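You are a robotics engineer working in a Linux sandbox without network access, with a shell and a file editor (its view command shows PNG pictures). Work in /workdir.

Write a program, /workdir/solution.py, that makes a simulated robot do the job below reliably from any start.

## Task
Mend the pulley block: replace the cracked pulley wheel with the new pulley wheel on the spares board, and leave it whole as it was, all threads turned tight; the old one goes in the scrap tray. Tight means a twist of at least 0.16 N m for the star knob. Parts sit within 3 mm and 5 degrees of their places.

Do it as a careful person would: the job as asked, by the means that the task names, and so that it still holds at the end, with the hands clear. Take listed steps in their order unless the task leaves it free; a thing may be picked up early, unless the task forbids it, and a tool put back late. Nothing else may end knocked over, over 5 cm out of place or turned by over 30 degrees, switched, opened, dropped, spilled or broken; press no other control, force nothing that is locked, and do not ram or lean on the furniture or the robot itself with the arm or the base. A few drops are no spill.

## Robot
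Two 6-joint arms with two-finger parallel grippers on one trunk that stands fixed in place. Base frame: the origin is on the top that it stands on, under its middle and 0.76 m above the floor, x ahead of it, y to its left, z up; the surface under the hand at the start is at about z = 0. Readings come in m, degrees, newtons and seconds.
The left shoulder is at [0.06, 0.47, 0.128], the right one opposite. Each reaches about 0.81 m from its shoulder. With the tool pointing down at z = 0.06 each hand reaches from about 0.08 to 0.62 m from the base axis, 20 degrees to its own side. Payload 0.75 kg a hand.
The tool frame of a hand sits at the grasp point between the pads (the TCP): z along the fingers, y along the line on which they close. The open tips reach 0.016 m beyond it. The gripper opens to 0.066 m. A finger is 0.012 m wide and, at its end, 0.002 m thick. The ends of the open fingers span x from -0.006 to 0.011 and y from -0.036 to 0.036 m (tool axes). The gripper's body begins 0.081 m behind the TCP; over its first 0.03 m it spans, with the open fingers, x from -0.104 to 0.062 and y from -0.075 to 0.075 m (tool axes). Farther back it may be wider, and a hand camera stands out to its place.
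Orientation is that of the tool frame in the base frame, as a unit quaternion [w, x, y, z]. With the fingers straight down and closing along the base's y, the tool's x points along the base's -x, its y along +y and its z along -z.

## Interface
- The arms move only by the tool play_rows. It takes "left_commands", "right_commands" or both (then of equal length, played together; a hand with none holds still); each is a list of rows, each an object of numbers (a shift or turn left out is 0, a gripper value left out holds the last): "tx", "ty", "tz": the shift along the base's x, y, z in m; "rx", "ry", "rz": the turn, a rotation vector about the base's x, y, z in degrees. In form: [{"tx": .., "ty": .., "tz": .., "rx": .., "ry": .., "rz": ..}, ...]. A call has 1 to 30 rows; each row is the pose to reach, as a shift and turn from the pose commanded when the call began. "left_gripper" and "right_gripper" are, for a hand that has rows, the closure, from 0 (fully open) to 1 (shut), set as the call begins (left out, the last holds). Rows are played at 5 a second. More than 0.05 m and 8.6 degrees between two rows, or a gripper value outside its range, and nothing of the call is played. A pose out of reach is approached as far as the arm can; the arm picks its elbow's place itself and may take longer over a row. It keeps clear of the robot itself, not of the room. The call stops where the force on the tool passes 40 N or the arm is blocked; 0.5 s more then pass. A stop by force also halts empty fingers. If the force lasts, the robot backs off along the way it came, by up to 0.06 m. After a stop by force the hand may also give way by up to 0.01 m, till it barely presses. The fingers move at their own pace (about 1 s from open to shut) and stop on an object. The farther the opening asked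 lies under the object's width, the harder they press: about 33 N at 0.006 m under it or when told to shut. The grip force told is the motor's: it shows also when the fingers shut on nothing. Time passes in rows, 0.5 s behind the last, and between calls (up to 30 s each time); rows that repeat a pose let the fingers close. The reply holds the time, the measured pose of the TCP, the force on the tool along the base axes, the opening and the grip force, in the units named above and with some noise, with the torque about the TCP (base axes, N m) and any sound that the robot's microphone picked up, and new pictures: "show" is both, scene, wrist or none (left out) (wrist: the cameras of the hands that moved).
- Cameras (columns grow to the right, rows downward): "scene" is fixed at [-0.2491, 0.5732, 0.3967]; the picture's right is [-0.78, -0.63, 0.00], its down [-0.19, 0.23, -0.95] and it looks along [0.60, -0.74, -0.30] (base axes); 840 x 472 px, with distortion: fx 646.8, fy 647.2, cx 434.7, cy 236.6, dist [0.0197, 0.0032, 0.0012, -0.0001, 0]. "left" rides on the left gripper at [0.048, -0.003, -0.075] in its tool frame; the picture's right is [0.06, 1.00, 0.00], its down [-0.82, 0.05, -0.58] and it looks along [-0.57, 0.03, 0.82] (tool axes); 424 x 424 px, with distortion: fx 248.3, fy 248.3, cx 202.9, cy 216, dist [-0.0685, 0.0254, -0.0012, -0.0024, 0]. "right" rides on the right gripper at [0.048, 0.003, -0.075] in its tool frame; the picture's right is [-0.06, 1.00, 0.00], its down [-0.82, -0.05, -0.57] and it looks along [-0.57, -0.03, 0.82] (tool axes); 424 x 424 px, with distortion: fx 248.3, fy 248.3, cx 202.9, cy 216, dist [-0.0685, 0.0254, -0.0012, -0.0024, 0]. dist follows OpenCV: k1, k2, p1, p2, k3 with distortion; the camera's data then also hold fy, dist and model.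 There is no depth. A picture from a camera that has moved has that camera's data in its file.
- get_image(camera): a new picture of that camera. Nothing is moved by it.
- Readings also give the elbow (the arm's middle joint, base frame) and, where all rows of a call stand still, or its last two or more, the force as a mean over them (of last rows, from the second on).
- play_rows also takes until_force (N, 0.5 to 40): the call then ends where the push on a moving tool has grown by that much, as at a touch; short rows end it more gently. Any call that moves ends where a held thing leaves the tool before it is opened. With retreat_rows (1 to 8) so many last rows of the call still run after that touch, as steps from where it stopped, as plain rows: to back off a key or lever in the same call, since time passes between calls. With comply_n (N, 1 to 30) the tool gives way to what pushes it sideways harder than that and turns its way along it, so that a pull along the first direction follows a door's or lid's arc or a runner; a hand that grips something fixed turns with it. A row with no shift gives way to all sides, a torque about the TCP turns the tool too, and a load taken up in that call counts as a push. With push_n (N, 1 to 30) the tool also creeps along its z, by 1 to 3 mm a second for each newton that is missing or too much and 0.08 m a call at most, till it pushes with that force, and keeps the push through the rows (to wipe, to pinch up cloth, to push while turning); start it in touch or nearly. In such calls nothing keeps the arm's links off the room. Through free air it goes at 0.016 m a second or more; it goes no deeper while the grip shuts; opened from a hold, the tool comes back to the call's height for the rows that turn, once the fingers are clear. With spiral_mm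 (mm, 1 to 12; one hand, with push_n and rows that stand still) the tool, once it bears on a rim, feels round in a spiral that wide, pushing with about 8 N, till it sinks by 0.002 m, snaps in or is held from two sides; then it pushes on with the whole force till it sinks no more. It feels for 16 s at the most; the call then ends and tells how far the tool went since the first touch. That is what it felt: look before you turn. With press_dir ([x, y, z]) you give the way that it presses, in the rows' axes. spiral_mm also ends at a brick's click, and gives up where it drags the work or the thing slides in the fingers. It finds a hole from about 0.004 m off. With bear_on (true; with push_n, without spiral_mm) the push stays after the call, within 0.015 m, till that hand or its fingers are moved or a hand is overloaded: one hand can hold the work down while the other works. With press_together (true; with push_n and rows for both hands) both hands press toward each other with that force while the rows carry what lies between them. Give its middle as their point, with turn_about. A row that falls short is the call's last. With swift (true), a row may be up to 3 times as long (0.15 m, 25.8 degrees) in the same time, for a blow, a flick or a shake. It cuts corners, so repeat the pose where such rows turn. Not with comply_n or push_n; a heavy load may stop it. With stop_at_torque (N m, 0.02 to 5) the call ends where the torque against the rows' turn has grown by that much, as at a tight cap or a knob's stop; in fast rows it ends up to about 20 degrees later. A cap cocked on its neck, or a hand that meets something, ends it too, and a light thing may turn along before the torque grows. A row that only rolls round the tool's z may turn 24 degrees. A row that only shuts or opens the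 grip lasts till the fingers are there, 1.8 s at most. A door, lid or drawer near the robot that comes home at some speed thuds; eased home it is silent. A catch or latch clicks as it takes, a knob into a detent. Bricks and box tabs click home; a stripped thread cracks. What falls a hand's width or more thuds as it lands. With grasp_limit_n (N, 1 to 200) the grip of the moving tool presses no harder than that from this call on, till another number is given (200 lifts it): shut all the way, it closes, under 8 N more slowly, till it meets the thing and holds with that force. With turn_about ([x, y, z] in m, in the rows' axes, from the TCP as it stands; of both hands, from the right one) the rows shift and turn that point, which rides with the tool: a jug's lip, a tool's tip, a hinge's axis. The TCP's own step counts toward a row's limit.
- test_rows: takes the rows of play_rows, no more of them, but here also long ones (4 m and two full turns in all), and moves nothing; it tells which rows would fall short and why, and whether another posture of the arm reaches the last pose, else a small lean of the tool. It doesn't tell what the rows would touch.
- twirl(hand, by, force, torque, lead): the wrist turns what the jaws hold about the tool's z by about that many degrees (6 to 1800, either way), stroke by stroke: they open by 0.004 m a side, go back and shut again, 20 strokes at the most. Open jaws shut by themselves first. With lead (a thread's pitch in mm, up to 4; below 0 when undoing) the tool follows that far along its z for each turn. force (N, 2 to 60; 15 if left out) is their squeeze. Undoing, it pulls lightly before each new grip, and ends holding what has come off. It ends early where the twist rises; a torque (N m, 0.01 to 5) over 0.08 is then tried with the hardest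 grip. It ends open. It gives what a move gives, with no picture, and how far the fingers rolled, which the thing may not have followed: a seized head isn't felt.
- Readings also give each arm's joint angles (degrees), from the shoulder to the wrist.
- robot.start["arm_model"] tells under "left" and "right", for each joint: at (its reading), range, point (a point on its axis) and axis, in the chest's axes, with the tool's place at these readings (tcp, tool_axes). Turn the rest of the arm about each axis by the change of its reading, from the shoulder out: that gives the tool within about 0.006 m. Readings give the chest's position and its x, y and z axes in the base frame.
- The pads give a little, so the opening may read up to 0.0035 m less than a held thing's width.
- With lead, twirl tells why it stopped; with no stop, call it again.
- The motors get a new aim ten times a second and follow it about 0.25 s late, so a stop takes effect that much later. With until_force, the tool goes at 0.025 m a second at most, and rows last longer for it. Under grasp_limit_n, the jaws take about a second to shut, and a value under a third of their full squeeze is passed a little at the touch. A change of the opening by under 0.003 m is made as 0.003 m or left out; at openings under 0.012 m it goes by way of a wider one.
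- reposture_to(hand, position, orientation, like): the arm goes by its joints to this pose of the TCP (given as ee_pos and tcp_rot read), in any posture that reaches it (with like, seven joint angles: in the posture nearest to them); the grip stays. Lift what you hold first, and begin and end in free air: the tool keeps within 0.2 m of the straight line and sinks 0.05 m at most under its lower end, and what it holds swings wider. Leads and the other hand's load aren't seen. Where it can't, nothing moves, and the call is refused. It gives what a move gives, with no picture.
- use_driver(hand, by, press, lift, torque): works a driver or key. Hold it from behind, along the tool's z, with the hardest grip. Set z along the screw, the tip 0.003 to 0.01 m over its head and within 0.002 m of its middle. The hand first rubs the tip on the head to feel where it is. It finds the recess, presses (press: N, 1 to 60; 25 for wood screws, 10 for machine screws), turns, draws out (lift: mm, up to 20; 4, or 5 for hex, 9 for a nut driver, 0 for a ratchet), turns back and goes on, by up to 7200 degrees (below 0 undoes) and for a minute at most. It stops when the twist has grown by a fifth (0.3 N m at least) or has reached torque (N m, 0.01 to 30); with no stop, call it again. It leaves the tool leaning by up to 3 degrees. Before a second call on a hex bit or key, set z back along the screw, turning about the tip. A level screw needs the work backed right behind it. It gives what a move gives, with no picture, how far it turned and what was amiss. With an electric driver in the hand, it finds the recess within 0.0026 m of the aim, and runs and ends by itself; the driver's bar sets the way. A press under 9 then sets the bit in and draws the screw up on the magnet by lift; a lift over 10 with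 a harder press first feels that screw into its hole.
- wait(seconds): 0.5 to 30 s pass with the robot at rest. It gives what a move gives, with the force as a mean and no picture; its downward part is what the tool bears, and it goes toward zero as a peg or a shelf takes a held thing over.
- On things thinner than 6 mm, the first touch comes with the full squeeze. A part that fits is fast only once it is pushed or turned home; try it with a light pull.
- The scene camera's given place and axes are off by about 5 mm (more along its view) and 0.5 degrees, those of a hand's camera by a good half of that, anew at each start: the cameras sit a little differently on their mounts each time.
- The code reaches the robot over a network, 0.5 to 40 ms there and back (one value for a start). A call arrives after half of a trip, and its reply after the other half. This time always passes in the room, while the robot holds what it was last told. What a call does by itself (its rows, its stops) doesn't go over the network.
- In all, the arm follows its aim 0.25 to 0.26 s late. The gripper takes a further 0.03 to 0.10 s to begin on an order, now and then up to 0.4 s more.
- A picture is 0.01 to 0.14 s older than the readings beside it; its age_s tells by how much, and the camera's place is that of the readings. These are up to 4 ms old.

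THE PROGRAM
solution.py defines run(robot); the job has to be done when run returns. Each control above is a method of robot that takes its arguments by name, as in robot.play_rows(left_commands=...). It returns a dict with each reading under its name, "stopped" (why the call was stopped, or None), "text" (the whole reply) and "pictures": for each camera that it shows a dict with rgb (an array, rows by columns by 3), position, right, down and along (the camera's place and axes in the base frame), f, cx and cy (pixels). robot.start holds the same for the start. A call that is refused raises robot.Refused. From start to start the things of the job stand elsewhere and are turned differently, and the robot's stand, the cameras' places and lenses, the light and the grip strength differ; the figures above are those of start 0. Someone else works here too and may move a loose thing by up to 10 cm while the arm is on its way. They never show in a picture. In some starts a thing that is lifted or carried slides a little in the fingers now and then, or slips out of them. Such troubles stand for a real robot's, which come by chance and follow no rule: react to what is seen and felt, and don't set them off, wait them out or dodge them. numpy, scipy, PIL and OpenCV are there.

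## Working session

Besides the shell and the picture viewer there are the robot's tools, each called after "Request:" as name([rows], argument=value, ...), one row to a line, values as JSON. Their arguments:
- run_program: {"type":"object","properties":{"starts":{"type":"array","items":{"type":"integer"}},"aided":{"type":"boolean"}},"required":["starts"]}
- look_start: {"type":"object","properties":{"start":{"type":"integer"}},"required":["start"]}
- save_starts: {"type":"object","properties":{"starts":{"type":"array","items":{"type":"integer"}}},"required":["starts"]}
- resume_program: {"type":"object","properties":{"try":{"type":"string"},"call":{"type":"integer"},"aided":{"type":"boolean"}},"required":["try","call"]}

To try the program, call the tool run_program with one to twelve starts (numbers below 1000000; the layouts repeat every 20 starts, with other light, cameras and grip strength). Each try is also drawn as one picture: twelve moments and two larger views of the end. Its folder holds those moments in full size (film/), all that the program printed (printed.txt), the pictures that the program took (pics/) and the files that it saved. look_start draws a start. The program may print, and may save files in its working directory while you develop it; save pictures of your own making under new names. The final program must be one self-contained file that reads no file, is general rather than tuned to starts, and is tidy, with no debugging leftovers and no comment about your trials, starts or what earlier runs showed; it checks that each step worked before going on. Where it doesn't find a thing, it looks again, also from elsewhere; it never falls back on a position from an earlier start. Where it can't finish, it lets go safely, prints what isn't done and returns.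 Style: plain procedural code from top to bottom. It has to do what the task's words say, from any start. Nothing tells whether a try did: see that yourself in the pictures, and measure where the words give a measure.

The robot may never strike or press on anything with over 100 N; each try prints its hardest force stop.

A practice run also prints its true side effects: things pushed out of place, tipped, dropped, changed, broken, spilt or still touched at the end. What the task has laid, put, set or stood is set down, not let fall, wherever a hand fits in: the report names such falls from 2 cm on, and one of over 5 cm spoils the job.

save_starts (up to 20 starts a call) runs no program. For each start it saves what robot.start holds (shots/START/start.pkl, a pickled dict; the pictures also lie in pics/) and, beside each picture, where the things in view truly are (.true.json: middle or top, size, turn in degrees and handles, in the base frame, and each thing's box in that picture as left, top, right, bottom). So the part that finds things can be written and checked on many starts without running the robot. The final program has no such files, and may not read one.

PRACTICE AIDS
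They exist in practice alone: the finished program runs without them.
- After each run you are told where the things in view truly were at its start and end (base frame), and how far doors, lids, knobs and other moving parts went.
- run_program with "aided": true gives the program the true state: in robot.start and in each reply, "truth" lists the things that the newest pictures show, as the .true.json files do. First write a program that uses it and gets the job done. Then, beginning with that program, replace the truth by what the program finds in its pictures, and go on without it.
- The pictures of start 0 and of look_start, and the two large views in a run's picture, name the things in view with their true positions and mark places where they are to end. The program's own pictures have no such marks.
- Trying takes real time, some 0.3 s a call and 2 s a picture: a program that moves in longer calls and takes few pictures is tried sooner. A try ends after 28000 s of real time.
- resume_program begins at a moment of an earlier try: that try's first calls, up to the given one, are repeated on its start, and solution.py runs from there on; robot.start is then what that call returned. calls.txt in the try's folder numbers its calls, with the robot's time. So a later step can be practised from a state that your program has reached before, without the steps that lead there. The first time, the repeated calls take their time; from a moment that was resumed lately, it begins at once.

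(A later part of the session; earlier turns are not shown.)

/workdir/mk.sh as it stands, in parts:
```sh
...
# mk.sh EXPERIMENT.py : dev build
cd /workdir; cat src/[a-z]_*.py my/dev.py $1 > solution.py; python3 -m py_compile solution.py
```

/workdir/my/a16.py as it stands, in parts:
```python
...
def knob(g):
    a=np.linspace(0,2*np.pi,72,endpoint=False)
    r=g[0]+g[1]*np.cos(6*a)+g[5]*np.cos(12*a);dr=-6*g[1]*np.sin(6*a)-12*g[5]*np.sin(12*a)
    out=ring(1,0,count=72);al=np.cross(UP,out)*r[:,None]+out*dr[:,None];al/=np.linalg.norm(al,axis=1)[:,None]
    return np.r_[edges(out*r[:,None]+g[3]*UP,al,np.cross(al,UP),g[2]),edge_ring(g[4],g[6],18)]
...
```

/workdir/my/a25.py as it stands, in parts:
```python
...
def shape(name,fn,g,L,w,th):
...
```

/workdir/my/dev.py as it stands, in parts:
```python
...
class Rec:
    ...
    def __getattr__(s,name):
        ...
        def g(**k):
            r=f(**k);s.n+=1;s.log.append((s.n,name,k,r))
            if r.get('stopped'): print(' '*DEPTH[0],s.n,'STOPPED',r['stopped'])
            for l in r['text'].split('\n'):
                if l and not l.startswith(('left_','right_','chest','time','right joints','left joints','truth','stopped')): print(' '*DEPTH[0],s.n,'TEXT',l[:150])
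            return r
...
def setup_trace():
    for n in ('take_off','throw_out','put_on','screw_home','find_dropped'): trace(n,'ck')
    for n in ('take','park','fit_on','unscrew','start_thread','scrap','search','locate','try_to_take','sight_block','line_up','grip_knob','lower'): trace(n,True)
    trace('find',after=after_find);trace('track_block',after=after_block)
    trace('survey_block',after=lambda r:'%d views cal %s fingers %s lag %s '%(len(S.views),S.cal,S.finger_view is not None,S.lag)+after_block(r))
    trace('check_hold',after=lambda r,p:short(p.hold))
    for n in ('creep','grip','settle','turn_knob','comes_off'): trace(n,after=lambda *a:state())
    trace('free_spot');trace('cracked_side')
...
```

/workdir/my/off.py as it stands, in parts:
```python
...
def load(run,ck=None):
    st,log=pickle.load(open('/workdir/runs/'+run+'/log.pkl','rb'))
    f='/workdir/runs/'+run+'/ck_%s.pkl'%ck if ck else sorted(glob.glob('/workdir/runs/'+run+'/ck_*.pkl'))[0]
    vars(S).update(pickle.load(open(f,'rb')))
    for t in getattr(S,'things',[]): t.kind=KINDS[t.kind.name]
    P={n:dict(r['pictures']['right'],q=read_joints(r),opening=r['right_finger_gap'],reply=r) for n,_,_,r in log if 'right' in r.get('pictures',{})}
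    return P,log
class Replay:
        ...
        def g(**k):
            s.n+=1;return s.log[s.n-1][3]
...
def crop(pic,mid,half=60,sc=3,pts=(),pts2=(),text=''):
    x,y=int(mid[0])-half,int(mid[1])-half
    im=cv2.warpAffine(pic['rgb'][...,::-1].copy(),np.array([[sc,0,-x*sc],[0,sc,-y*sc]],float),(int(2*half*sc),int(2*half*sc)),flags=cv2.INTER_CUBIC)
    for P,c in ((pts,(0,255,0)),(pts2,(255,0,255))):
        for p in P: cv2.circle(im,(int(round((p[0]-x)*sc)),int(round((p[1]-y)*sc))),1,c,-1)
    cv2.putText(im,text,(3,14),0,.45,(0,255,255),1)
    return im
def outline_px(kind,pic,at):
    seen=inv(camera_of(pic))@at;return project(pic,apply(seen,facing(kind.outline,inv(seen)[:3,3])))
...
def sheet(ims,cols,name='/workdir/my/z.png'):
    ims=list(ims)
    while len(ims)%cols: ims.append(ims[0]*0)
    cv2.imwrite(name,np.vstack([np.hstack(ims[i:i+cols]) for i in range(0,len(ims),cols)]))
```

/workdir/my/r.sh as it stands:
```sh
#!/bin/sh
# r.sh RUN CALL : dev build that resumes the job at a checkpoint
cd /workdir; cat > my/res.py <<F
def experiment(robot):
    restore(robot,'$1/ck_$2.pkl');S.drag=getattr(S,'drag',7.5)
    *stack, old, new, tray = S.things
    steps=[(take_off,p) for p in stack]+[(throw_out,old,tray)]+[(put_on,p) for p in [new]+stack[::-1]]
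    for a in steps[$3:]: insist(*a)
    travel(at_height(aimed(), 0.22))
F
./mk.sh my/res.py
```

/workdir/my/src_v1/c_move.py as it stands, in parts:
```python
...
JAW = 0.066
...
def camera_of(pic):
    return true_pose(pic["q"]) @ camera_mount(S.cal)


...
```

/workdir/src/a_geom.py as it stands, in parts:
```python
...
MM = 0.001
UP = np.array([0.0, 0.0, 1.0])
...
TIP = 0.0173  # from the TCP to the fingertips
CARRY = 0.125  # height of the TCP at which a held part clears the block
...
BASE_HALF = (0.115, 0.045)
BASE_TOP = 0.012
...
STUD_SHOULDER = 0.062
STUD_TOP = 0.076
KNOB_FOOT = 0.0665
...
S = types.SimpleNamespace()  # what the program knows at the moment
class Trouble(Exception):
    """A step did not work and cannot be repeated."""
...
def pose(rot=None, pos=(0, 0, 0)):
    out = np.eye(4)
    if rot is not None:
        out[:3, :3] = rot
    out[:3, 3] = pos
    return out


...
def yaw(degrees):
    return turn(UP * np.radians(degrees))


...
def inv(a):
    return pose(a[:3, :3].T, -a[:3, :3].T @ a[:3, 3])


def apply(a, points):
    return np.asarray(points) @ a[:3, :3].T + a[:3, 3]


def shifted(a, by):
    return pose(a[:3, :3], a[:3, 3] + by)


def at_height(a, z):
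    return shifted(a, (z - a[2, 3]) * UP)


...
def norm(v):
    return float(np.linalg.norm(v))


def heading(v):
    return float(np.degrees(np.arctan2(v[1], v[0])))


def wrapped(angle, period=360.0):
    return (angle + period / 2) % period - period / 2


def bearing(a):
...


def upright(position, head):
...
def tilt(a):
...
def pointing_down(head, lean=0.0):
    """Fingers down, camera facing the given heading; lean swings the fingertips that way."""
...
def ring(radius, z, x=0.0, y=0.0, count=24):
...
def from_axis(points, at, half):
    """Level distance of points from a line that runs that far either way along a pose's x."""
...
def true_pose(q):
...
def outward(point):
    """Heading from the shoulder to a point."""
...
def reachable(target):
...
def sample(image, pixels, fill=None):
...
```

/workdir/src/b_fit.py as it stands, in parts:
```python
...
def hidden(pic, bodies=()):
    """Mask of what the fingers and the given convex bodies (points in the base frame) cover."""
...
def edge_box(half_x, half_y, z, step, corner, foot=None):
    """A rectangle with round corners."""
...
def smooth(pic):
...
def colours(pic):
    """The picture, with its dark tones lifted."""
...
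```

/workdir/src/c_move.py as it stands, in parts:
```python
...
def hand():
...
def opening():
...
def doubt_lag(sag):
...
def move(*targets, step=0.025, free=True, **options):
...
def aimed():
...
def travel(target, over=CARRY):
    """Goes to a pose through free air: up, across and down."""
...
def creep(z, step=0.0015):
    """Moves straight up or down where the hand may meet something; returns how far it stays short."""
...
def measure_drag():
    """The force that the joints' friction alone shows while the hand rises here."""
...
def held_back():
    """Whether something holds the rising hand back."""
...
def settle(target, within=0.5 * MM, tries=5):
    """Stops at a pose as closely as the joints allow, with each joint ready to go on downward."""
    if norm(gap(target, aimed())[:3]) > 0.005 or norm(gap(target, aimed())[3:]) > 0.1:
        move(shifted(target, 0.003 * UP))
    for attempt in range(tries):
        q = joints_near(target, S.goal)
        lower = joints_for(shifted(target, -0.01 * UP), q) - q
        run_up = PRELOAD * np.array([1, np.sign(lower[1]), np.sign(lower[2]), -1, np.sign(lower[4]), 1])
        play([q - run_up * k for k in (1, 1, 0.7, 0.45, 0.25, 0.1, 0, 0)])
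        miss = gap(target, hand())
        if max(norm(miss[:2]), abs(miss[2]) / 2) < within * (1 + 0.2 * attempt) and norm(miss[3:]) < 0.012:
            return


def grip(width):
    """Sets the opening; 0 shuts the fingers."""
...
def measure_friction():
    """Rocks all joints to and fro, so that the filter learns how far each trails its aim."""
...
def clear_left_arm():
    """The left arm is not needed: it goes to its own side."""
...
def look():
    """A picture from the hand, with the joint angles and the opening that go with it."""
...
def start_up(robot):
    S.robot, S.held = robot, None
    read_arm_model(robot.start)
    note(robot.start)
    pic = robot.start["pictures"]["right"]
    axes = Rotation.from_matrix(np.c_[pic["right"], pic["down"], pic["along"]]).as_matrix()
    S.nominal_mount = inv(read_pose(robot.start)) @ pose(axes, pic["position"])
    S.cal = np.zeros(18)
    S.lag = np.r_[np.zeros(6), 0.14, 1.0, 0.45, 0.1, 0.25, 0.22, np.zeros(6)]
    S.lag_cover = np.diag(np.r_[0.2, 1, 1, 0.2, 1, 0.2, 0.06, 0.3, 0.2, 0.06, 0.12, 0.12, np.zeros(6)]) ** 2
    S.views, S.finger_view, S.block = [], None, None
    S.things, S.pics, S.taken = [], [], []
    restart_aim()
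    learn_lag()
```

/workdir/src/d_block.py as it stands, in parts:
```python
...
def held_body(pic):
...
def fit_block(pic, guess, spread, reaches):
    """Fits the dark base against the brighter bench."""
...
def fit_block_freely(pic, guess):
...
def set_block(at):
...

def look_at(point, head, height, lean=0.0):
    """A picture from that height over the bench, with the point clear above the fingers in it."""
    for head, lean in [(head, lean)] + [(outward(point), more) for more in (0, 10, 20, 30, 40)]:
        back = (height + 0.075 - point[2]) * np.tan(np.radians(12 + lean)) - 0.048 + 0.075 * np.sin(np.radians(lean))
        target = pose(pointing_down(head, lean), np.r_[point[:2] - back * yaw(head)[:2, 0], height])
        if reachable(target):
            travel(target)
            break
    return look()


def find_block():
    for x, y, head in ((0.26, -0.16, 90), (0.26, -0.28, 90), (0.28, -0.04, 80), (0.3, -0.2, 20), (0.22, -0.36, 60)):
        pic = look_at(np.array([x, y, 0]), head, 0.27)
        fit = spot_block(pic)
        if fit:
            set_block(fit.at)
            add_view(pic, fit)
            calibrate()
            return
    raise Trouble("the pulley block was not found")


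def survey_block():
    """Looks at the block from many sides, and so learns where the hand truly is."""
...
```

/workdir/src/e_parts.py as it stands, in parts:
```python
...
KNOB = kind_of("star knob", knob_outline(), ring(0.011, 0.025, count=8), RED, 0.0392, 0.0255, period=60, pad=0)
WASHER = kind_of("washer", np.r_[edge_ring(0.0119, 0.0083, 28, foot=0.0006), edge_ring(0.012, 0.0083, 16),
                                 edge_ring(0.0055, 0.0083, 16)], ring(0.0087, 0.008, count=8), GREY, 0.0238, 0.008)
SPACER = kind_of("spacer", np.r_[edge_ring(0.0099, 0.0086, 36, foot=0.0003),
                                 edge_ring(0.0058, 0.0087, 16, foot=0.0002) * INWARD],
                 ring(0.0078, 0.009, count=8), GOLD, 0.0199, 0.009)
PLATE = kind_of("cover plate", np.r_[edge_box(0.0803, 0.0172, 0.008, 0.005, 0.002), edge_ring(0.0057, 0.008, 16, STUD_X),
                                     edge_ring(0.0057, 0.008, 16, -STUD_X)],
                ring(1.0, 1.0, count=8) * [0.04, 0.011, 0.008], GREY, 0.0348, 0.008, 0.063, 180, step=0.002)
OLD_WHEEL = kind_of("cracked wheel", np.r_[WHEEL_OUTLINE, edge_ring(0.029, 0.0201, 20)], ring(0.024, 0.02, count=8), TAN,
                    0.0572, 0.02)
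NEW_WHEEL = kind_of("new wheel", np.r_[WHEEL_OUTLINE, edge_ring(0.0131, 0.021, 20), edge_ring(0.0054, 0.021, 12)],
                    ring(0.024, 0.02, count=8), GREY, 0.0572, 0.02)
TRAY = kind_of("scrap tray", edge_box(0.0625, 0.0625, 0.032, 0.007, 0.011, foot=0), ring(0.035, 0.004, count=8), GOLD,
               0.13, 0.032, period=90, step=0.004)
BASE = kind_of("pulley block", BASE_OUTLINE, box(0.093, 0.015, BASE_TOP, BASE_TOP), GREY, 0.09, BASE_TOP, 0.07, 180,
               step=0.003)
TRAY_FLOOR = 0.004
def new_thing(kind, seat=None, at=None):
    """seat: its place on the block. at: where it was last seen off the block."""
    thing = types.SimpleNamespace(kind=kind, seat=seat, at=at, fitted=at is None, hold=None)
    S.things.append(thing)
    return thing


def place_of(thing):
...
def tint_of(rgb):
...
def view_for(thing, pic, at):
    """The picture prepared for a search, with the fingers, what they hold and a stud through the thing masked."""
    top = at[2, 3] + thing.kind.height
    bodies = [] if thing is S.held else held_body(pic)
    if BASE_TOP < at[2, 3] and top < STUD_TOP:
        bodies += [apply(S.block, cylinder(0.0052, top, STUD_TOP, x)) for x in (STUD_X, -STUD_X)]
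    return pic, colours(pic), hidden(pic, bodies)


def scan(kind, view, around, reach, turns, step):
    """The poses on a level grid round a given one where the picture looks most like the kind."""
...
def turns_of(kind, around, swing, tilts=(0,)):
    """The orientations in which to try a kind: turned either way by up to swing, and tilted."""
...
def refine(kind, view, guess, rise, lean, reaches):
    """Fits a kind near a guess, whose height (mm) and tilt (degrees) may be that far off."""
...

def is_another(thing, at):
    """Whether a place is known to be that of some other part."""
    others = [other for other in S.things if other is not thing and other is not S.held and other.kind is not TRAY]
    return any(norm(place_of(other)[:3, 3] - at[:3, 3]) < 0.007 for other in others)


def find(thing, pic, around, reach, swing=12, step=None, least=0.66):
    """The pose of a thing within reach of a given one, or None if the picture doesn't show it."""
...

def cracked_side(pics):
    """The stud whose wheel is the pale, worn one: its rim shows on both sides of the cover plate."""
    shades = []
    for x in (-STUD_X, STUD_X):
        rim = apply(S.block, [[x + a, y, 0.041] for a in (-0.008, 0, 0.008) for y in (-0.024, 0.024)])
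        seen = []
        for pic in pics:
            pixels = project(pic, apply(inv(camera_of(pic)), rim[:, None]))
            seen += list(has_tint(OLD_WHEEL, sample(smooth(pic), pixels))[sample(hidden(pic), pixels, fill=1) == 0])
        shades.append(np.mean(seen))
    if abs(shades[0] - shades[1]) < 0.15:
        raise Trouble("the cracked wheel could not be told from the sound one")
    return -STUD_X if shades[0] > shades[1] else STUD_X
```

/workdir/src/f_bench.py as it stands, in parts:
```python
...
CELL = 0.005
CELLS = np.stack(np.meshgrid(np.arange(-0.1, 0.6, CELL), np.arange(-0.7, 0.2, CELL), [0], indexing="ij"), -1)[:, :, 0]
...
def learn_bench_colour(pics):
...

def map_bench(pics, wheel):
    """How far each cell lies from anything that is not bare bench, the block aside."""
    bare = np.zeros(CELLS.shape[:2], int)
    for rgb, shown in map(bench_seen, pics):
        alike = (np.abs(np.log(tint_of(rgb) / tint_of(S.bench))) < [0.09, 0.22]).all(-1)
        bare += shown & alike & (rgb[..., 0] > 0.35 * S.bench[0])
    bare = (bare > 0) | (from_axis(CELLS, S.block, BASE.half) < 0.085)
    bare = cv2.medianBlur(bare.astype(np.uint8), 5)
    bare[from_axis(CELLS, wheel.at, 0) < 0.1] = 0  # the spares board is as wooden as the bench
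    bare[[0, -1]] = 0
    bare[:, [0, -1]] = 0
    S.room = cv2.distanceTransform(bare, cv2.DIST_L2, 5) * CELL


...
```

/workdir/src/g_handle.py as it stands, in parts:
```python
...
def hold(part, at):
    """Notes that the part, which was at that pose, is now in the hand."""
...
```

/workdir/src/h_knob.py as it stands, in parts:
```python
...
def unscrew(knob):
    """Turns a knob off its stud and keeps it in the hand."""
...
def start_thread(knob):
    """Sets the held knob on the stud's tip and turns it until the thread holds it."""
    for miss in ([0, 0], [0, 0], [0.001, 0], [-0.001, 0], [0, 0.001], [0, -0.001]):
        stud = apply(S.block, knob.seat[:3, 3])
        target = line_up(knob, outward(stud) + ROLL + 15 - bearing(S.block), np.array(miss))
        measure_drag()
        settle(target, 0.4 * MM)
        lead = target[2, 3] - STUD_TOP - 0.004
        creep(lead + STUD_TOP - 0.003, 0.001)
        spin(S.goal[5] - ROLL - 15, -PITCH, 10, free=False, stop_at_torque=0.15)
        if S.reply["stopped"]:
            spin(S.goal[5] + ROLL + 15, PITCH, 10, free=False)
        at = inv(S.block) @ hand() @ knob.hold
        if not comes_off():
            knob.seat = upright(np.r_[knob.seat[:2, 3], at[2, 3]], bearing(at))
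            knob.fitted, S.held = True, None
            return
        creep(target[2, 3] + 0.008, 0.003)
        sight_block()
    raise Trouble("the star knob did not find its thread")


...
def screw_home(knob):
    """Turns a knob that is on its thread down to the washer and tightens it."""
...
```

View /workdir/my/z.png

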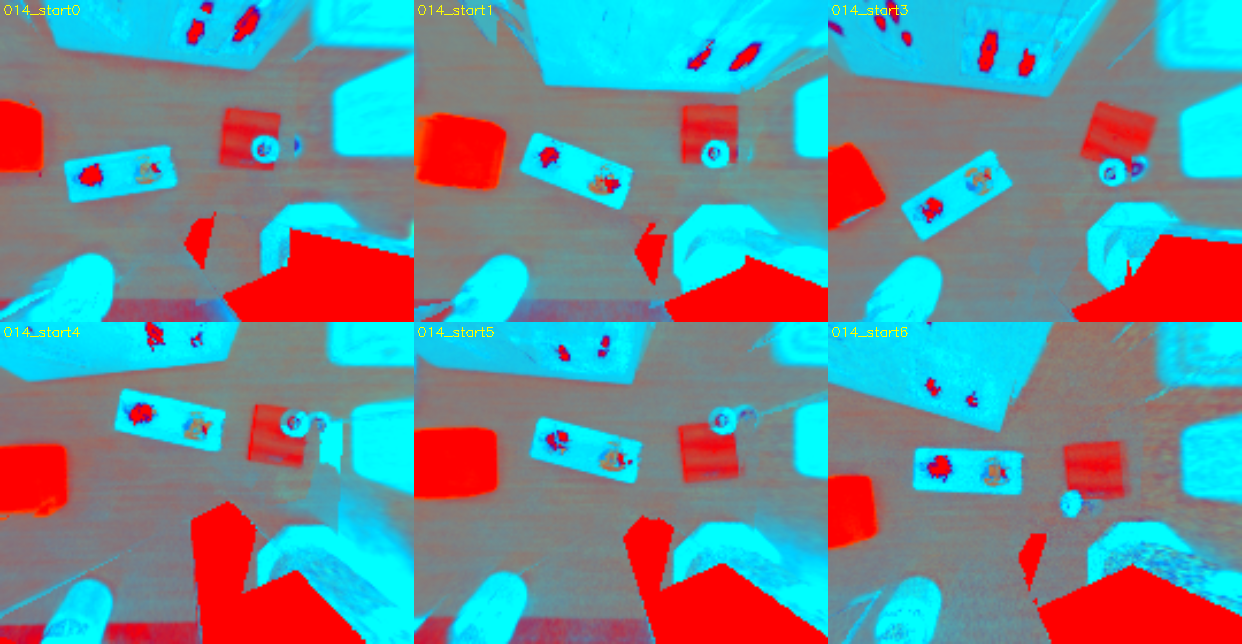

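```bash
cd /workdir && cat runs/014_start*/printed.txt | grep '0.008, 6)' | awk '{for(i=1;i<=NF;i++) if($i=="true-est") print $2,$3,$(i-1)}' | sort | awk '{k=$1" "$2; if(!(k in n)||$3<m[k]) m[k]=$3; n[k]++; s[k]+=$3} END{for(k in n) print k,n[k],m[k],s[k]/n[k]}'; cat runs/014_start*/printed.txt | grep -c '0.008, 6) -> None'; cat runs/014_start*/printed.txt | grep ' -> None [0-9]' | cut -c1-150 | grep -v 'tray' | head -20; cat runs/014_start*/printed.txt | grep 'check_hold' | sed 's/.*check_hold//' | sort | awk 'NR%4==0' | head -50
cat > my/b5.py <<'E'
exec(open('/workdir/my/off.py').read())
P,log=load('014_start0','389')
plate=S.things[4];S.held=plate
for n in (380,386,388):
    pic=P[n];h=true_pose(pic['q']);at=find(plate,pic,h@plate.hold,0.008,6,least=.6);print(n,None if at is None else ((inv(h)@at)[:3,3]*1000,tilt(inv(h)@at),bearing(inv(h)@at)))
E
python3 my/b5.py
```

```text
find(washer, pic, 23 0.62 0.730435
find(spacer, pic, 15 0.65 0.857333
find(star knob, 24 0.80 0.9
find(new wheel, 21 0.66 0.747143
find(cracked wheel, 6 0.70 0.85
find(cover plate, 15 0.76 0.850667
2
  393 find(cover plate, pic, <[203.  -70.4   0. ] y93 t0.0>, 0.02, 12) -> None 51 0.51
    430 find(washer, pic, <[ 328.3 -131.    86.5] y75 t0.2>, 0.008, 6) -> None 32 0.68
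   137 find(star knob, pic, <[274.7 -59.6  67.5] y-28 t0.0>, 0.007, 30) -> None 56 0.74
   351 find(new wheel, pic, <[ 277.4 -495.7   -0.3] y88 t0.1>, 0.01) -> None 54 0.50
    404 find(spacer, pic, <[ 267.3 -159.4   87.2] y87 t0.3>, 0.008, 6) -> None 29 0.71
(cover plate) -> pic <[ 2.2 -0.1 19.7] y-180 t179.7>
(cover plate) -> pic <[ 2.6  0.2 19.9] y180 t179.3>
(cover plate) -> pic <[ 3.3  0.  20. ] y180 t179.4>
(cracked wheel) -> pic <[ 3.8 -0.1 18.6] y-180 t175.2>
(cracked wheel) -> pic <[ 7.6  0.1 19.7] y180 t160.1>
(new wheel) -> pic <[ 1.2 -0.  19.5] y-180 t169.9>
(new wheel) -> pic <[ 1.9 -3.  19.8] y-179 t163.1>
(new wheel) -> pic <[ 2.2 -1.9 20. ] y-179 t167.4>
(new wheel) -> pic <[ 2.7  0.  18.8] y180 t179.6>
(new wheel) -> pic <[ 4.   0.2 20.1] y-180 t179.8>
(spacer) -> pic <[ 2.3 -0.  19. ] y180 t177.8>
(spacer) -> pic <[ 2.4  0.1 18.1] y180 t179.7>
(spacer) -> pic <[ 2.9 -0.1 19.2] y180 t179.7>
(spacer) -> pic <[ 3.2 -0.1 20.1] y-180 t179.9>
(star knob) -> pic <[ 0.1 -0.  20. ] y-179 t179.8>
(star knob) -> pic <[ 0.3  0.  18.6] y-180 t179.8>
(star knob) -> pic <[ 0.9  0.3 19. ] y180 t179.8>
(star knob) -> pic <[-0.2  0.  18.3] y-180 t179.9>
(star knob) -> pic <[-0.3 -0.  19.5] y-180 t179.9>
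(star knob) -> pic <[-0.7 -0.  19.3] y180 t179.7>
(washer) -> pic <[ 2.2  0.2 18.7] y-180 t179.7>
(washer) -> pic <[ 2.4  0.2 19.5] y-180 t179.7>
(washer) -> pic <[ 2.9  0.3 18. ] y180 t179.9>
(washer) -> pic <[ 3.2  0.2 18.4] y180 t180.0>
(washer) -> pic <[ 3.3 -0.1 18.8] y-180 t179.8>
(washer) -> pic <[ 3.6 -0.1 19.2] y-180 t179.8>
380 (array([ 2.6 ,  0.17, 20.02]), 179.19203375849298, 179.9431609964913)
386 (array([ 2.34,  0.2 , 20.22]), 179.28811317455134, 179.95460074112836)
388 (array([ 3.19,  0.9 , 22.66]), 170.76522539160578, -179.7790528615841)
```

```bash
cd /workdir && cp -r src src_v1 && python3 - <<'E'
import re
def sub(f,a,b,n=1):
    s=open('src/'+f).read();assert s.count(a)>=1,(f,a);open('src/'+f,'w').write(s.replace(a,b) if n==0 else s.replace(a,b,n))

# ---- looking with a part in hand
s=open('src/d_block.py').read()
a=s.index('def look_at(');b=s.index('def find_block(')
s=s[:a]+'''def look_at(point, head, height, lean=0.0):
    """A picture from that height over the bench, with the point clear of the fingers and what they hold."""
    aside = 0.5 * (height + 0.075) if S.held else 0
    for head, lean in [(head, lean)] + [(outward(point), more) for more in (0, 10, 20, 30, 40)]:
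        back = (height + 0.075 - point[2]) * np.tan(np.radians(12 + lean)) - 0.048 + 0.075 * np.sin(np.radians(lean))
        spot = min((point - yaw(head) @ [back, side, 0] for side in (aside, -aside)), key=lambda p: abs(p[0] - 0.25))
        target = pose(pointing_down(head, lean), np.r_[spot[:2], height])
        if reachable(target):
            travel(target)
            break
    return look()


'''+s[b:]
open('src/d_block.py','w').write(s)

sub('e_parts.py','edge_box(0.0625, 0.0625, 0.032, 0.007, 0.011, foot=0)','edge_box(0.065, 0.065, 0.032, 0.007, 0.012, foot=0)')
sub('e_parts.py','''    """The picture prepared for a search, with the fingers, what they hold and a stud through the thing masked."""
''','''    """The picture prepared for a search, with the fingers, what they hold and a stud through the thing masked.
    Of the tray, whose rim has many edges, only the yellow shape is kept."""
''')
sub('e_parts.py','''    return pic, colours(pic), hidden(pic, bodies)
''','''    image = colours(pic)
    if thing.kind is TRAY:
        image = np.clip(tint_of(smooth(pic)) / tint_of(S.bench), 0.4, 0.9)[..., 1:].astype(np.float32) * 200
    return pic, image, hidden(pic, bodies)
''')
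s=open('src/e_parts.py').read()
a=s.index('def is_another(');b=s.index('def cracked_side(')
s=s[:a]+'''def is_another(thing, at, eye):
    """Whether what shows at a pose lies in line with a like part, or a loose one, whose place is known."""
    ray = apply(at, thing.kind.height * UP) - eye
    others = [other for other in S.things if other is not thing and other is not S.held and other.kind is not TRAY]
    tops = [apply(place_of(other), other.kind.height * UP) for other in others
            if other.kind is thing.kind or not other.fitted]
    return thing.kind is not TRAY and any(norm(np.cross(top - eye, ray)) < 0.005 * norm(ray) for top in tops)


def find(thing, pic, around, reach, swing=12, step=None, least=0.66, rises=(0,)):
    """The pose of a thing within reach of a given one, or None if the picture doesn't show it."""
    kind, eye = thing.kind, camera_of(pic)[:3, 3]
    view = view_for(thing, pic, around)
    turns = turns_of(kind, around, swing)
    guesses = [at for rise in rises for at in scan(kind, view, shifted(around, rise * UP), reach, turns, step or kind.step)]
    fits = [refine(kind, view, at, 0.5, 0.3, (4, 3, 2, 2)) for at in guesses]
    fits = [fit for fit in fits if thing is S.held or not is_another(thing, fit.at, eye)]
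    best = max(fits, key=lambda fit: fit.good, default=None)
    if best and best.share < 0.8 and kind is not TRAY:
        ray, level = eye - best.at[:3, 3], best
        for lift in np.array([0, 0.1, 0.2, -0.15]) * kind.width:
            raised = shifted(level.at, ray * lift / ray[2])
            for at in scan(kind, view, raised, 0.08 * kind.width, turns_of(kind, raised, 0, (0, 7, 14, 21)), 0.8 * kind.step):
                fit = refine(kind, view, at, 4, 6, (3, 2, 2))
                if fit.good > max(best.good, 1.2 * level.good + 3) and fit.share > 0.75:
                    best = fit
    return best.at if best and best.share > least and best.good > 0.3 * len(kind.outline) else None


def look_closely(thing, around):
    head = bearing(around) if thing.kind is PLATE else bearing(S.block)
    head = bearing(S.block) + wrapped(head - bearing(S.block), 180)
    pic = look_at(around[:3, 3], head, 0.2 if thing.kind.half or thing.kind is TRAY else 0.15)
    return find(thing, pic, around, 0.02, 30 if thing.kind is KNOB else 12)


def search(thing, near, rises=(0, 0.01)):
    """Seeks a thing from high up, first round a given point and then all over the bench.
    rises: the heights at which it may lie near that point."""
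    spots = [np.array([x, y, 0]) for x in (0.14, 0.3) for y in (-0.6, -0.45, -0.3, -0.15, 0, 0.12) if x > 0.2 or -0.4 < y < -0.1]
    first = np.r_[min(near[0], 0.33), near[1], 0]
    views = [(first, head, rises) for head in (90, 20, 150)]
    views += [(spot, 90, (0, 0.01)) for spot in sorted(spots, key=lambda p: norm(p - first))]
    for point, head, heights in views:
        pic = look_at(point, head, 0.25)
        S.pics.append(pic)
        rough = find(thing, pic, pose(None, point), 0.2, 180, 1.6 * thing.kind.step, 0.4, heights)
        at = look_closely(thing, rough) if rough is not None and rough[0, 3] < 0.47 else None
        if at is not None:
            return at
    raise Trouble("the %s was not found" % thing.kind.name)


def locate(thing):
    """Finds a loose thing where it was last seen, or wherever it has got to."""
    at = look_closely(thing, thing.at)
    thing.at = search(thing, thing.at[:3, 3]) if at is None else at


def track_block(pic, spread):
    """Follows small moves of the block, which stands loose on the bench."""
    reaches = (10, 7, 5, 3, 2) if spread > 2 else (4, 3, 2)
    fit = fit_block(pic, S.block, [spread, spread, 0.5, 0.2, 0.2, spread / 2], reaches)
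    if fit.share > 0.75 and fit.good > (55 if spread > 2 else 20):
        set_block(fit.at)
        return True
    return False


def sight_block():
    """Measures the block's place anew, and seeks it if it has been moved."""
    for along, swing, height in ((-0.05, 0, 0.16), (-0.04, 0, 0.22), (0, 40, 0.24), (0.02, -50, 0.2)) * 2:
        pic = look_at(apply(S.block, [along, 0, 0]), bearing(S.block) + swing, height)
        if track_block(pic, 8):
            return pic
        view = pic, colours(pic), hidden(pic, held_body(pic))
        for guess in scan(BASE, view, S.block, 0.12, turns_of(BASE, S.block, 30), BASE.step):
            fit = fit_block_freely(pic, guess)
            if fit and fit.share > 0.75:
                set_block(fit.at)
                break
    raise Trouble("the pulley block was lost from sight")


'''+s[b:]
open('src/e_parts.py','w').write(s)

s=open('src/f_bench.py').read()
a=s.index('def map_bench(')
s=s[:a]+'''def map_bench(pics):
    """How far each cell lies from anything that is not bare bench, the block aside."""
    votes = np.zeros(CELLS.shape[:2], int)
    for rgb, shown in map(bench_seen, pics):
        alike = (np.abs(np.log(tint_of(rgb) / tint_of(S.bench))) < [0.07, 0.1]).all(-1)
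        votes += shown * np.where(alike & (rgb[..., 0] > 0.3 * S.bench[0]), 3, -2)
    bare = (votes > 0) | (from_axis(CELLS, S.block, BASE.half) < 0.085)
    bare = cv2.medianBlur(bare.astype(np.uint8), 5)
    bare[[0, -1]] = 0
    bare[:, [0, -1]] = 0
    S.room = cv2.distanceTransform(bare, cv2.DIST_L2, 5) * CELL


def from_thing(points, kind, at):
    """Level distance of points from a thing's edge; for the tray, from its wall."""
    if kind is TRAY:
        return np.abs(np.abs(apply(inv(at), points)[..., :2]).max(-1) - 0.063) - 0.003
    return from_axis(points, at, kind.half) - kind.width / 2


def clearance(points, but):
    """Level distance of points from the block's base and from all loose things but one."""
    gaps = [from_thing(points, thing.kind, thing.at) for thing in S.things if thing is not but and not thing.fitted]
    base = np.maximum(np.abs(apply(inv(S.block), points)[..., :2]) - BASE_HALF, 0)
    return np.min(gaps + [np.linalg.norm(base, axis=-1)], axis=0)


def free_spot(part):
    """A place near the block where a part can lie and be taken again, well away from other things."""
    kind, axis = part.kind, S.block[:3, 0]
    reach = np.linalg.norm(CELLS[..., :2] - S.points[0, :2], axis=-1)
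    apart, room = np.inf, np.inf
    for along in np.linspace(-kind.half, kind.half, 5 if kind.half else 1):
        points = CELLS + along * axis
        kept = [from_thing(points, other, at) for other, at in S.kept if other is not kind or kind is not PLATE]
        apart = np.min([np.minimum(apart, clearance(points, part))] + kept, axis=0)
        room = np.minimum(room, sample(S.room, (points - CELLS[0, 0])[..., 1::-1] / CELL, fill=0))
    allowed = (room > kind.width / 2 + 0.012) & (from_axis(CELLS, S.block, 0.08) > 0.095)
    allowed &= (reach > 0.2) & (reach < 0.52) & (np.linalg.norm(CELLS, axis=-1) > 0.15)
    allowed &= apart > kind.width / 2 + 0.014
    cost = from_axis(CELLS, S.block, 0.03) + 2 * np.maximum(0.08 - room, 0) + np.maximum(CELLS[..., 0] - 0.28, 0)
    cost += 12 * np.maximum(kind.width / 2 + 0.025 - apart, 0) + 2 * np.maximum(-0.35 - CELLS[..., 1], 0)
    if not allowed.any():
        raise Trouble("there is no room on the bench for the %s" % kind.name)
    return upright(CELLS[allowed][cost[allowed].argmin()], bearing(S.block))
'''
open('src/f_bench.py','w').write(s)
sub('c_move.py','S.things, S.pics, S.taken = [], [], []','S.things, S.pics, S.kept = [], [], []')
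E
```

```text
(no output)
```

```bash
cd /workdir && python3 - <<'E'
def sub(f,a,b,n=1):
    s=open('src/'+f).read();assert s.count(a)>=1,(f,a);open('src/'+f,'w').write(s.replace(a,b) if n==0 else s.replace(a,b,n))
sub('c_move.py','S.things, S.pics, S.kept = [], [], []','S.things, S.pics = [], []')
sub('f_bench.py','''        kept = [from_thing(points, other, at) for other, at in S.kept if other is not kind or kind is not PLATE]
        apart = np.min([np.minimum(apart, clearance(points, part))] + kept, axis=0)
''','''        apart = np.minimum(apart, clearance(points, part))
''')
sub('f_bench.py','if thing is not but and not thing.fitted]','if thing is not but and thing.at is not None]')
sub('e_parts.py','''at: where it was last seen off the block."""''','''at: its place off the block."""''')
E
cat > src/g_handle.py <<'E'


# ---------------------------------------------------------------- taking and putting

MISSES = np.array([[0, 0], [0, 0], [0, 0], [1, 0], [-1, 0], [0, 1], [0, -1]]) * 1.2 * MM  # aims at a stud, try by try


def grasp_pose(part, at, head, lean=0.0):
    """The hand's pose with the part between the pads and the fingertips just over what it lies on."""
    rot = pointing_down(head, lean)
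    middle = apply(at, part.kind.height / 2 * UP)
    tips = max(at[2, 3], 0) + (0.002 if part.kind.height > 0.01 else 0.001) + 0.005 * abs(rot[2, 0])
    depth = (middle[2] - tips) / -rot[2, 2]
    return pose(rot, middle - rot @ [part.kind.pad, 0, TIP - depth])


def finger_room(part, at, head):
    """How far the open fingers stay from other things round a part that lies at that pose."""
    fingers = [[0, side * (part.kind.width / 2 + 0.006), 0] for side in (1, -1)]
    return clearance(apply(upright(at[:3, 3], head), fingers), part).min()


def grasp_heading(part, wanted):
    """The heading nearest to the wanted one at which the part can be gripped with room for the fingers."""
    at, period = place_of(part), part.kind.period
    nearest = wanted + wrapped(bearing(at) - wanted, period) if period else wanted
    if part.fitted:
        return nearest
    heads = [nearest + k * (period or 30) for k in (0, 1, -1, 2, -2, 3) if abs(k * (period or 30)) <= 90]
    return max(heads, key=lambda head: min(0.015, finger_room(part, at, head)))


def on_block(at):
    return (np.abs(apply(inv(S.block), at[:3, 3])[:2]) < BASE_HALF).all()


def grips(part):
    return -0.0055 < opening() - part.kind.width < 0.003


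def hold(part, at):
    """Notes that the part, which was at that pose, is now in the hand."""
    facing_hand = heading(-hand()[:3, 0]) - bearing(at)
    at = at @ pose(yaw(facing_hand - (wrapped(facing_hand, part.kind.period) if part.kind.period else 0)))
    part.hold = inv(hand()) @ at
    part.hold[1, 3] = -(part.hold[:3, :3] @ (part.kind.height / 2 * UP))[1]
    S.held, part.fitted, part.at = part, False, at


def check_hold(part):
    """Measures how the part sits in the fingers. Returns the picture."""
    pic = look()
    at = find(part, pic, hand() @ part.hold, 0.008, 6, least=0.6)
    if at is not None:
        part.hold = inv(hand()) @ at
    return pic


def wiggle_to(z):
    """Presses or pulls toward a height, circling a little wherever the part catches on the stud."""
    way = np.sign(z - hand()[2, 3])
    for radius in (0, 0.0012, 0.0022):
        if radius:
            middle = at_height(aimed(), hand()[2, 3])
            offsets = list(ring(radius, 0, count=6)) * 2 + [np.zeros(3)]
            move(*[shifted(middle, side + way * 0.0005 * (k - 3) * UP) for k, side in enumerate(offsets)], free=False)
        creep(z)
        if hand()[2, 3] < z + 0.003 if way < 0 else not held_back() and hand()[2, 3] > z - 0.008:
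            return True
    return False


def try_to_take(part, head, lean):
    kind = part.kind
    at = place_of(part)
    target = grasp_pose(part, at, head, lean)
    over = shifted(target, (kind.height + 0.003) * UP)
    grip(kind.width + (0.007 if part.fitted and kind is WASHER else 0.015))
    travel(at_height(over, max(over[2, 3] + 0.004, STUD_TOP + TIP + 0.004 if on_block(at) else 0)))
    measure_drag()
    pic = look()
    if part.fitted:
        if not track_block(pic, 1):
            return False
        at = place_of(part)
    else:
        at = find(part, pic, at, 0.01)
        if at is None:
            return False
        part.at = at
    if kind.period:
        head += wrapped(bearing(at) - head, kind.period)
    target = grasp_pose(part, at, head, lean)
    settle(shifted(target, (kind.height + 0.003) * UP))
    if creep(target[2, 3], 0.002) < kind.height / 2:
        grip(0)
        if grips(part):
            clear = STUD_TOP + 0.012 - at[2, 3] if on_block(at) else 0.016
            hold(part, at)
            if wiggle_to(hand()[2, 3] + clear):
                return True
            raise Trouble("the %s is stuck" % kind.name)
        grip(kind.width + 0.014)
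    creep(over[2, 3], 0.004)
    return False


def drag_clear(part):
    """Draws a part that lies too close to something into the open, with the shut fingertips on its top."""
    at = part.at
    way = max(ring(0.035, 0, count=12), key=lambda way: finger_room(part, shifted(at, way), bearing(at)))
    top = apply(at, [0 if part.kind.half else 0.01, 0, part.kind.height])
    rot = pointing_down(bearing(S.block) + wrapped(bearing(at) - bearing(S.block), 180))
    target = pose(rot, top - rot @ [0.004, 0, TIP])
    grip(0)
    travel(shifted(target, 0.012 * UP))
    creep(target[2, 3] - 0.003)
    move(at_height(shifted(target, way), part.kind.height + TIP - 0.004), step=0.002, free=False)
    creep(aimed()[2, 3] + 0.025, 0.004)
    part.at = upright(at[:3, 3] * [1, 1, 0] + way, bearing(at))


def take(part, head=None, lean=0.0):
    """Takes a part off its stud or from where it lies."""
    for attempt in range(7):
        if part.fitted:
            sight_block()
        else:
            locate(part)
        wanted = (bearing(S.block) if head is None else head) + (0, 0, 35, -35, 0, 70, -70)[attempt]
        wanted = grasp_heading(part, wanted)
        if not on_block(place_of(part)) and finger_room(part, part.at, wanted) < 0.004 and attempt % 3 < 2:
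            drag_clear(part)
        elif try_to_take(part, wanted, lean):
            return doubt_lag(0.3)
    raise Trouble("the %s could not be gripped" % part.kind.name)


def let_go(part):
    part.at, S.held = hand() @ part.hold, None
    grip(opening() + 0.009)
    creep(hand()[2, 3] + part.kind.height + 0.004, 0.004)
    doubt_lag(0.3)


def lower(part, target, floor):
    """Lowers a held part onto a surface at that height and lets go, unless it meets something higher."""
    tips = [[x, side * (opening() / 2 + 0.002), TIP] for x in (-0.001, 0.009) for side in (1, -1)]
    lowest = np.r_[apply(target @ part.hold, part.kind.body), apply(target, tips)][:, 2].min()
    z = target[2, 3] + floor - lowest
    travel(at_height(target, z + 0.014))
    if creep(z - 0.0015, 0.002) > 0.007:
        creep(z + 0.03, 0.004)
        return False
    let_go(part)
    return True


def park(part):
    """Sets the held part down on the bench."""
    for _ in range(3):
        spot = free_spot(part)
        travel(at_height(spot @ inv(part.hold), 0.06))
        check_hold(part)
        if lower(part, spot @ inv(part.hold), 0):
            part.at = upright(part.at[:3, 3] * [1, 1, 0], bearing(part.at))
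            return locate(part)
        S.room = np.minimum(S.room, from_axis(CELLS, spot, part.kind.half)).astype(np.float32)
    raise Trouble("the %s could not be set down" % part.kind.name)


def held_squarely(part):
    x, _, z = part.hold[:3, 3]
    on_pad = abs(x - part.kind.pad) < (0.0012 if part.kind is KNOB else 0.004)
    deep = -0.005 < z - TIP < min(0.007, part.kind.height - 0.0035)
    return tilt(part.hold) > 180 - (3 if part.kind is KNOB else 7) and on_pad and deep


def take_squarely(part, head=None, lean=0.0):
    """Takes a part, and takes it anew from the flat bench if it sits askew in the fingers."""
    take(part, head, lean)
    for _ in range(3):
        check_hold(part)
        if held_squarely(part):
            return
        park(part)
        take(part)


def take_anew(part):
    park(part)
    sight_block()
    take_squarely(part)


def line_up(part, head, attempt):
    """Brings the held part over its stud, as the pictures show both. Returns the hand's pose just over the tip."""
    def over_stud(height):
        spot = apply(S.block, np.r_[part.seat[:2, 3] + MISSES[attempt], STUD_TOP + height])
        return upright(spot, bearing(S.block) + head) @ inv(part.hold)

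    if attempt == 2:
        take_anew(part)
    for round_ in range(3):
        travel(over_stud(0.012))
        pic = check_hold(part)
        if round_ < 2 and not held_squarely(part):
            take_anew(part)
        elif track_block(pic, 1) or round_:
            break
        else:
            sight_block()
    return over_stud(0.004)


def fit_on(part):
    """Slides the held part down its stud, or the plate down both, and lets go of it on its seat."""
    seat = part.seat[2, 3]
    stages = [foot for foot in (STUD_TOP - 0.006, STUD_SHOULDER - 0.006) if foot > seat] + [seat - 0.0012]
    for attempt in range(len(MISSES)):
        target = line_up(part, 0, attempt)
        settle(target)
        lead = target[2, 3] - STUD_TOP - 0.004
        if all(wiggle_to(foot + lead) for foot in stages):
            check_hold(part)
            if (hand() @ part.hold)[2, 3] < seat + 0.005:
                let_go(part)
                part.fitted, part.at = True, None
                return
        wiggle_to(target[2, 3] + 0.006)
    raise Trouble("the %s did not go onto its stud" % part.kind.name)


def over_tray(tray, height, lean):
    """The hand's pose over the tray's nearer half."""
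    head = outward(tray.at[:3, 3])
    return pose(pointing_down(head, lean), tray.at[:3, 3] * [1, 1, 0] - 0.015 * yaw(head)[:, 0] + height * UP)


def lean_for(tray):
    return next((lean for lean in range(0, 45, 5) if reachable(over_tray(tray, CARRY, lean))), 45)


def in_tray(part, tray):
    return np.abs(apply(inv(tray.at), part.at[:3, 3])[:2]).max() < 0.045


def scrap(part, tray):
    """Lays the held wheel in the tray, and looks whether it lies there."""
    for attempt in range(4):
        travel(over_tray(tray, CARRY, lean_for(tray)))
        at = find(tray, check_hold(part), tray.at, 0.02)
        if at is not None:
            tray.at = at
        elif attempt % 2 == 0:
            locate(tray)
            continue
        target = over_tray(tray, 0.03, lean_for(tray))
        target = shifted(target, (target[:3, 3] - (target @ part.hold)[:3, 3]) * [1, 1, 0])
        if lower(part, target, TRAY_FLOOR):
            part.at = pose(None, part.at[:3, 3] * [1, 1, 0] + TRAY_FLOOR * UP)
            locate(part)
            locate(tray)
            return in_tray(part, tray)
    raise Trouble("the cracked wheel could not be set down in the tray")
E
cat > src/z_run.py <<'E'


# ---------------------------------------------------------------- the job

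def get_ready(robot):
    """Finds everything. Returns the parts above the cracked wheel from the top down, both wheels and the tray."""
    start_up(robot)
    clear_left_arm()
    find_block()
    measure_friction()
    pics = survey_block()
    learn_bench_colour(pics)
    side = cracked_side(pics)
    seats = [(KNOB, side, KNOB_FOOT), (KNOB, -side, KNOB_FOOT), (WASHER, side, 0.058), (WASHER, -side, 0.058),
             (PLATE, 0, 0.05), (SPACER, side, 0.041), (OLD_WHEEL, side, 0.021),
             (SPACER, -side, 0.041), (NEW_WHEEL, -side, 0.021), (SPACER, side, BASE_TOP), (SPACER, -side, BASE_TOP)]
    *stack, old = [new_thing(kind, pose(None, [x, 0, z])) for kind, x, z in seats][:7]
    tray = new_thing(TRAY, None, shifted(S.block, [0, 0.23, 0]))
    tray.at = search(tray, tray.at[:3, 3])
    pics.append(look_at(np.array([0.14, min(S.block[1, 3] - 0.08, -0.18), 0]), 90, 0.25))
    new = new_thing(NEW_WHEEL, old.seat, shifted(S.block, [0.03, -0.27, 0]))
    new.at = search(new, new.at[:3, 3])
    map_bench(pics + S.pics)
    plate = stack[4]
    plate.at = free_spot(plate)  # the longest part has the first choice of room
    return stack, old, new, tray


def take_off(part):
    if part.kind is KNOB and part.fitted:
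        unscrew(part)
    else:
        take(part)
    park(part)


def throw_out(wheel, tray):
    for _ in range(3):
        locate(tray)
        take(wheel, bearing(S.block) if wheel.fitted else outward(wheel.at[:3, 3]), lean_for(tray))
        if scrap(wheel, tray):
            return
    raise Trouble("the cracked wheel did not get into the tray")


def put_on(part):
    sight_block()
    if part.fitted:
        unscrew(part)
    elif part.kind is NEW_WHEEL:
        take_squarely(part, heading(S.block[:3, 3] - part.at[:3, 3]), -10)
    else:
        take_squarely(part)
    if part.kind is KNOB:
        start_thread(part)
        screw_home(part)
        grip(KNOB.width + 0.016)
        travel(at_height(aimed(), CARRY + 0.01))
    else:
        fit_on(part)


def put_down_blindly(part):
    """Lowers whatever the fingers hold over a free spot until it bears, and opens them."""
    S.held = None
    part.at = free_spot(part)
    travel(pose(pointing_down(bearing(part.at)), part.at[:3, 3] + CARRY * UP))
    for z in np.linspace(CARRY - 0.01, TIP + 0.002, 11):
        if creep(z, 0.003) > 0.005:
            break
    grip(JAW)


def find_dropped(part):
    """Finds a part that has left the pads, wherever it has come to lie."""
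    part.at, S.held = hand() @ part.hold, None
    if opening() > 0.004:
        put_down_blindly(part)
    travel(at_height(aimed(), max(aimed()[2, 3], CARRY + 0.01)))
    grip(JAW)
    part.at = search(part, part.at[:3, 3], np.arange(0, 0.08, 0.012))
    x, y, z = apply(inv(S.block), part.at[:3, 3])
    if part.kind is KNOB and np.hypot(x - part.seat[0, 3], y) < 0.004 and z > KNOB_FOOT - 0.004:
        part.fitted, part.at, part.seat = True, None, upright([part.seat[0, 3], 0, z], bearing(part.at) - bearing(S.block))


def insist(step, part, *more):
    """Does a step, and does it anew if the part slips from the fingers on the way."""
    for _ in range(5):
        try:
            return step(part, *more)
        except Slipped:
            find_dropped(part)
    raise Trouble("the %s keeps slipping" % part.kind.name)


def job(robot):
    stack, old, new, tray = get_ready(robot)
    for part in stack:
        insist(take_off, part)
    insist(throw_out, old, tray)
    for part in [new] + stack[::-1]:
        insist(put_on, part)
    travel(at_height(aimed(), 0.22))
E
python3 - <<'E'
def sub(f,a,b,n=1):
    s=open('/workdir/'+f).read();assert s.count(a)>=1,(f,a);open('/workdir/'+f,'w').write(s.replace(a,b) if n==0 else s.replace(a,b,n))
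sub('src/h_knob.py','''    for miss in ([0, 0], [0, 0], [0.001, 0], [-0.001, 0], [0, 0.001], [0, -0.001]):
''','''    for attempt in range(len(MISSES)):
''')
sub('src/h_knob.py','np.array(miss))','attempt)')
sub('src/h_knob.py','knob.fitted, S.held = True, None','knob.fitted, knob.at, S.held = True, None, None')
sub('src/h_knob.py','''        creep(target[2, 3] + 0.008, 0.003)
        sight_block()
''','''        creep(target[2, 3] + 0.008, 0.003)
''')
sub('my/dev.py',"'truth','stopped'","'truth','stops so','stopped'")
sub('my/dev.py',"'grip_knob','lower')","'grip_knob','lower','drag_clear','take_anew','put_down_blindly')")
sub('my/r.sh',"*stack, old, new, tray = S.things","stack=S.things[:6];old=S.things[6];tray,new=S.things[-2:]")
E
cat > my/b6.py <<'E'
exec(open('/workdir/my/off.py').read())
_r=refine;F=[]
def refine(*a):
    f=_r(*a);F.append(f);return f
for run in ('014_start0','014_start1','014_start3','014_start4','014_start5','014_start6'):
    cks=sorted(int(f.split('_')[-1][:-4]) for f in glob.glob('/workdir/runs/%s/ck_*.pkl'%run))
    P,log=load(run,str(cks[6]));tray=S.things[-1];old=S.things[6];out=[]
    for n in P:
        if n>28 and norm(true_pose(P[n]['q'])[:2,3]-tray.at[:2,3])<.12:
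            S.held=None
            if P[n]['opening']<.06 and P[n]['opening']>.05 and len(cks)>7: 
                old.hold=pickle.load(open('/workdir/runs/%s/ck_%d.pkl'%(run,cks[7]),'rb'))['things'][6].hold;S.held=old
            elif .05<P[n]['opening']<.06: old.hold=pose(np.diag([-1.,1,-1]),[.004,0,.0194]);S.held=old
            del F[:];at=find(tray,P[n],tray.at,.02);b=max(F,key=lambda f:f.good) if F else None
            out.append('%d%s %s'%(n,'H' if S.held else '','-' if b is None else '%d %.2f %s'%(b.good,b.share,np.round((b.at[:2,3]-tray.at[:2,3])*1000))))
    print(run,len(TRAY.outline),' | '.join(out))
E
python3 my/b6.py
```

```text
014_start0 86 288H 32 0.82 [-0. -2.] | 294 66 0.81 [-1.  2.]
014_start1 86 36 62 0.72 [-0.  2.] | 284H 23 0.53 [ -3. -12.] | 286H 11 0.27 [ -5. -21.] | 288H 1 0.02 [-15. -20.] | 290H 1 0.02 [-16. -20.] | 292H 46 0.90 [-0.  0.] | 294H 13 0.30 [ -4. -20.] | 296H 15 0.35 [ -4. -20.] | 298H 30 0.97 [0. 0.] | 300H - | 302H 11 0.27 [ -4. -21.] | 306H - | 308H 0 0.00 [-20. -16.]
014_start3 86 37 39 0.45 [-0.  2.] | 289H 44 1.00 [-0. -1.] | 295 50 0.68 [-1.  2.]
014_start4 86 37 63 0.73 [-1.  3.] | 281H 40 1.00 [-1.  1.] | 287 62 0.90 [-1.  2.]
014_start5 86 37 65 0.76 [-1. -1.] | 296H 40 0.98 [-1. -2.] | 302 63 0.90 [-1.  1.]
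014_start6 86 37 74 0.86 [-1.  2.] | 311H 41 1.00 [-0. -0.] | 317 56 0.82 [-1.  1.]
```

```bash
cd /workdir && cat > my/b7.py <<'E'
exec(open('/workdir/my/off.py').read())
_r=refine;F=[]
def refine(*a):
    f=_r(*a);F.append(f);return f
ims=[]
for run,n in (('014_start1',284),('014_start3',37),('014_start3',295),('014_start1',36)):
    cks=sorted(int(f.split('_')[-1][:-4]) for f in glob.glob('/workdir/runs/%s/ck_*.pkl'%run))
    P,log=load(run,str(cks[6]));tray=S.things[-1];old=S.things[6];S.held=None
    if n==284: old.hold=pose(np.diag([-1.,1,-1]),[.004,0,.0194]);S.held=old
    del F[:];at=find(tray,P[n],tray.at,.02);b=max(F,key=lambda f:f.good)
    v=view_for(tray,P[n],tray.at);g=np.repeat(v[1],3,2);g[v[2]>0]*=[.5,.5,1]
    px=outline_px(TRAY,P[n],b.at);h=int(np.ptp(px,axis=0).max()*.6)
    ims.append(cv2.resize(crop(dict(rgb=g.astype('u1')),px.mean(0),h,200/h,px,text=str(n)),(400,400)))
    ims.append(cv2.resize(crop(P[n],px.mean(0),h,200/h,px,text=str(n)),(400,400)))
sheet(ims[::2]+ims[1::2],4)
E
python3 my/b7.py
```

```text
(no output)
```

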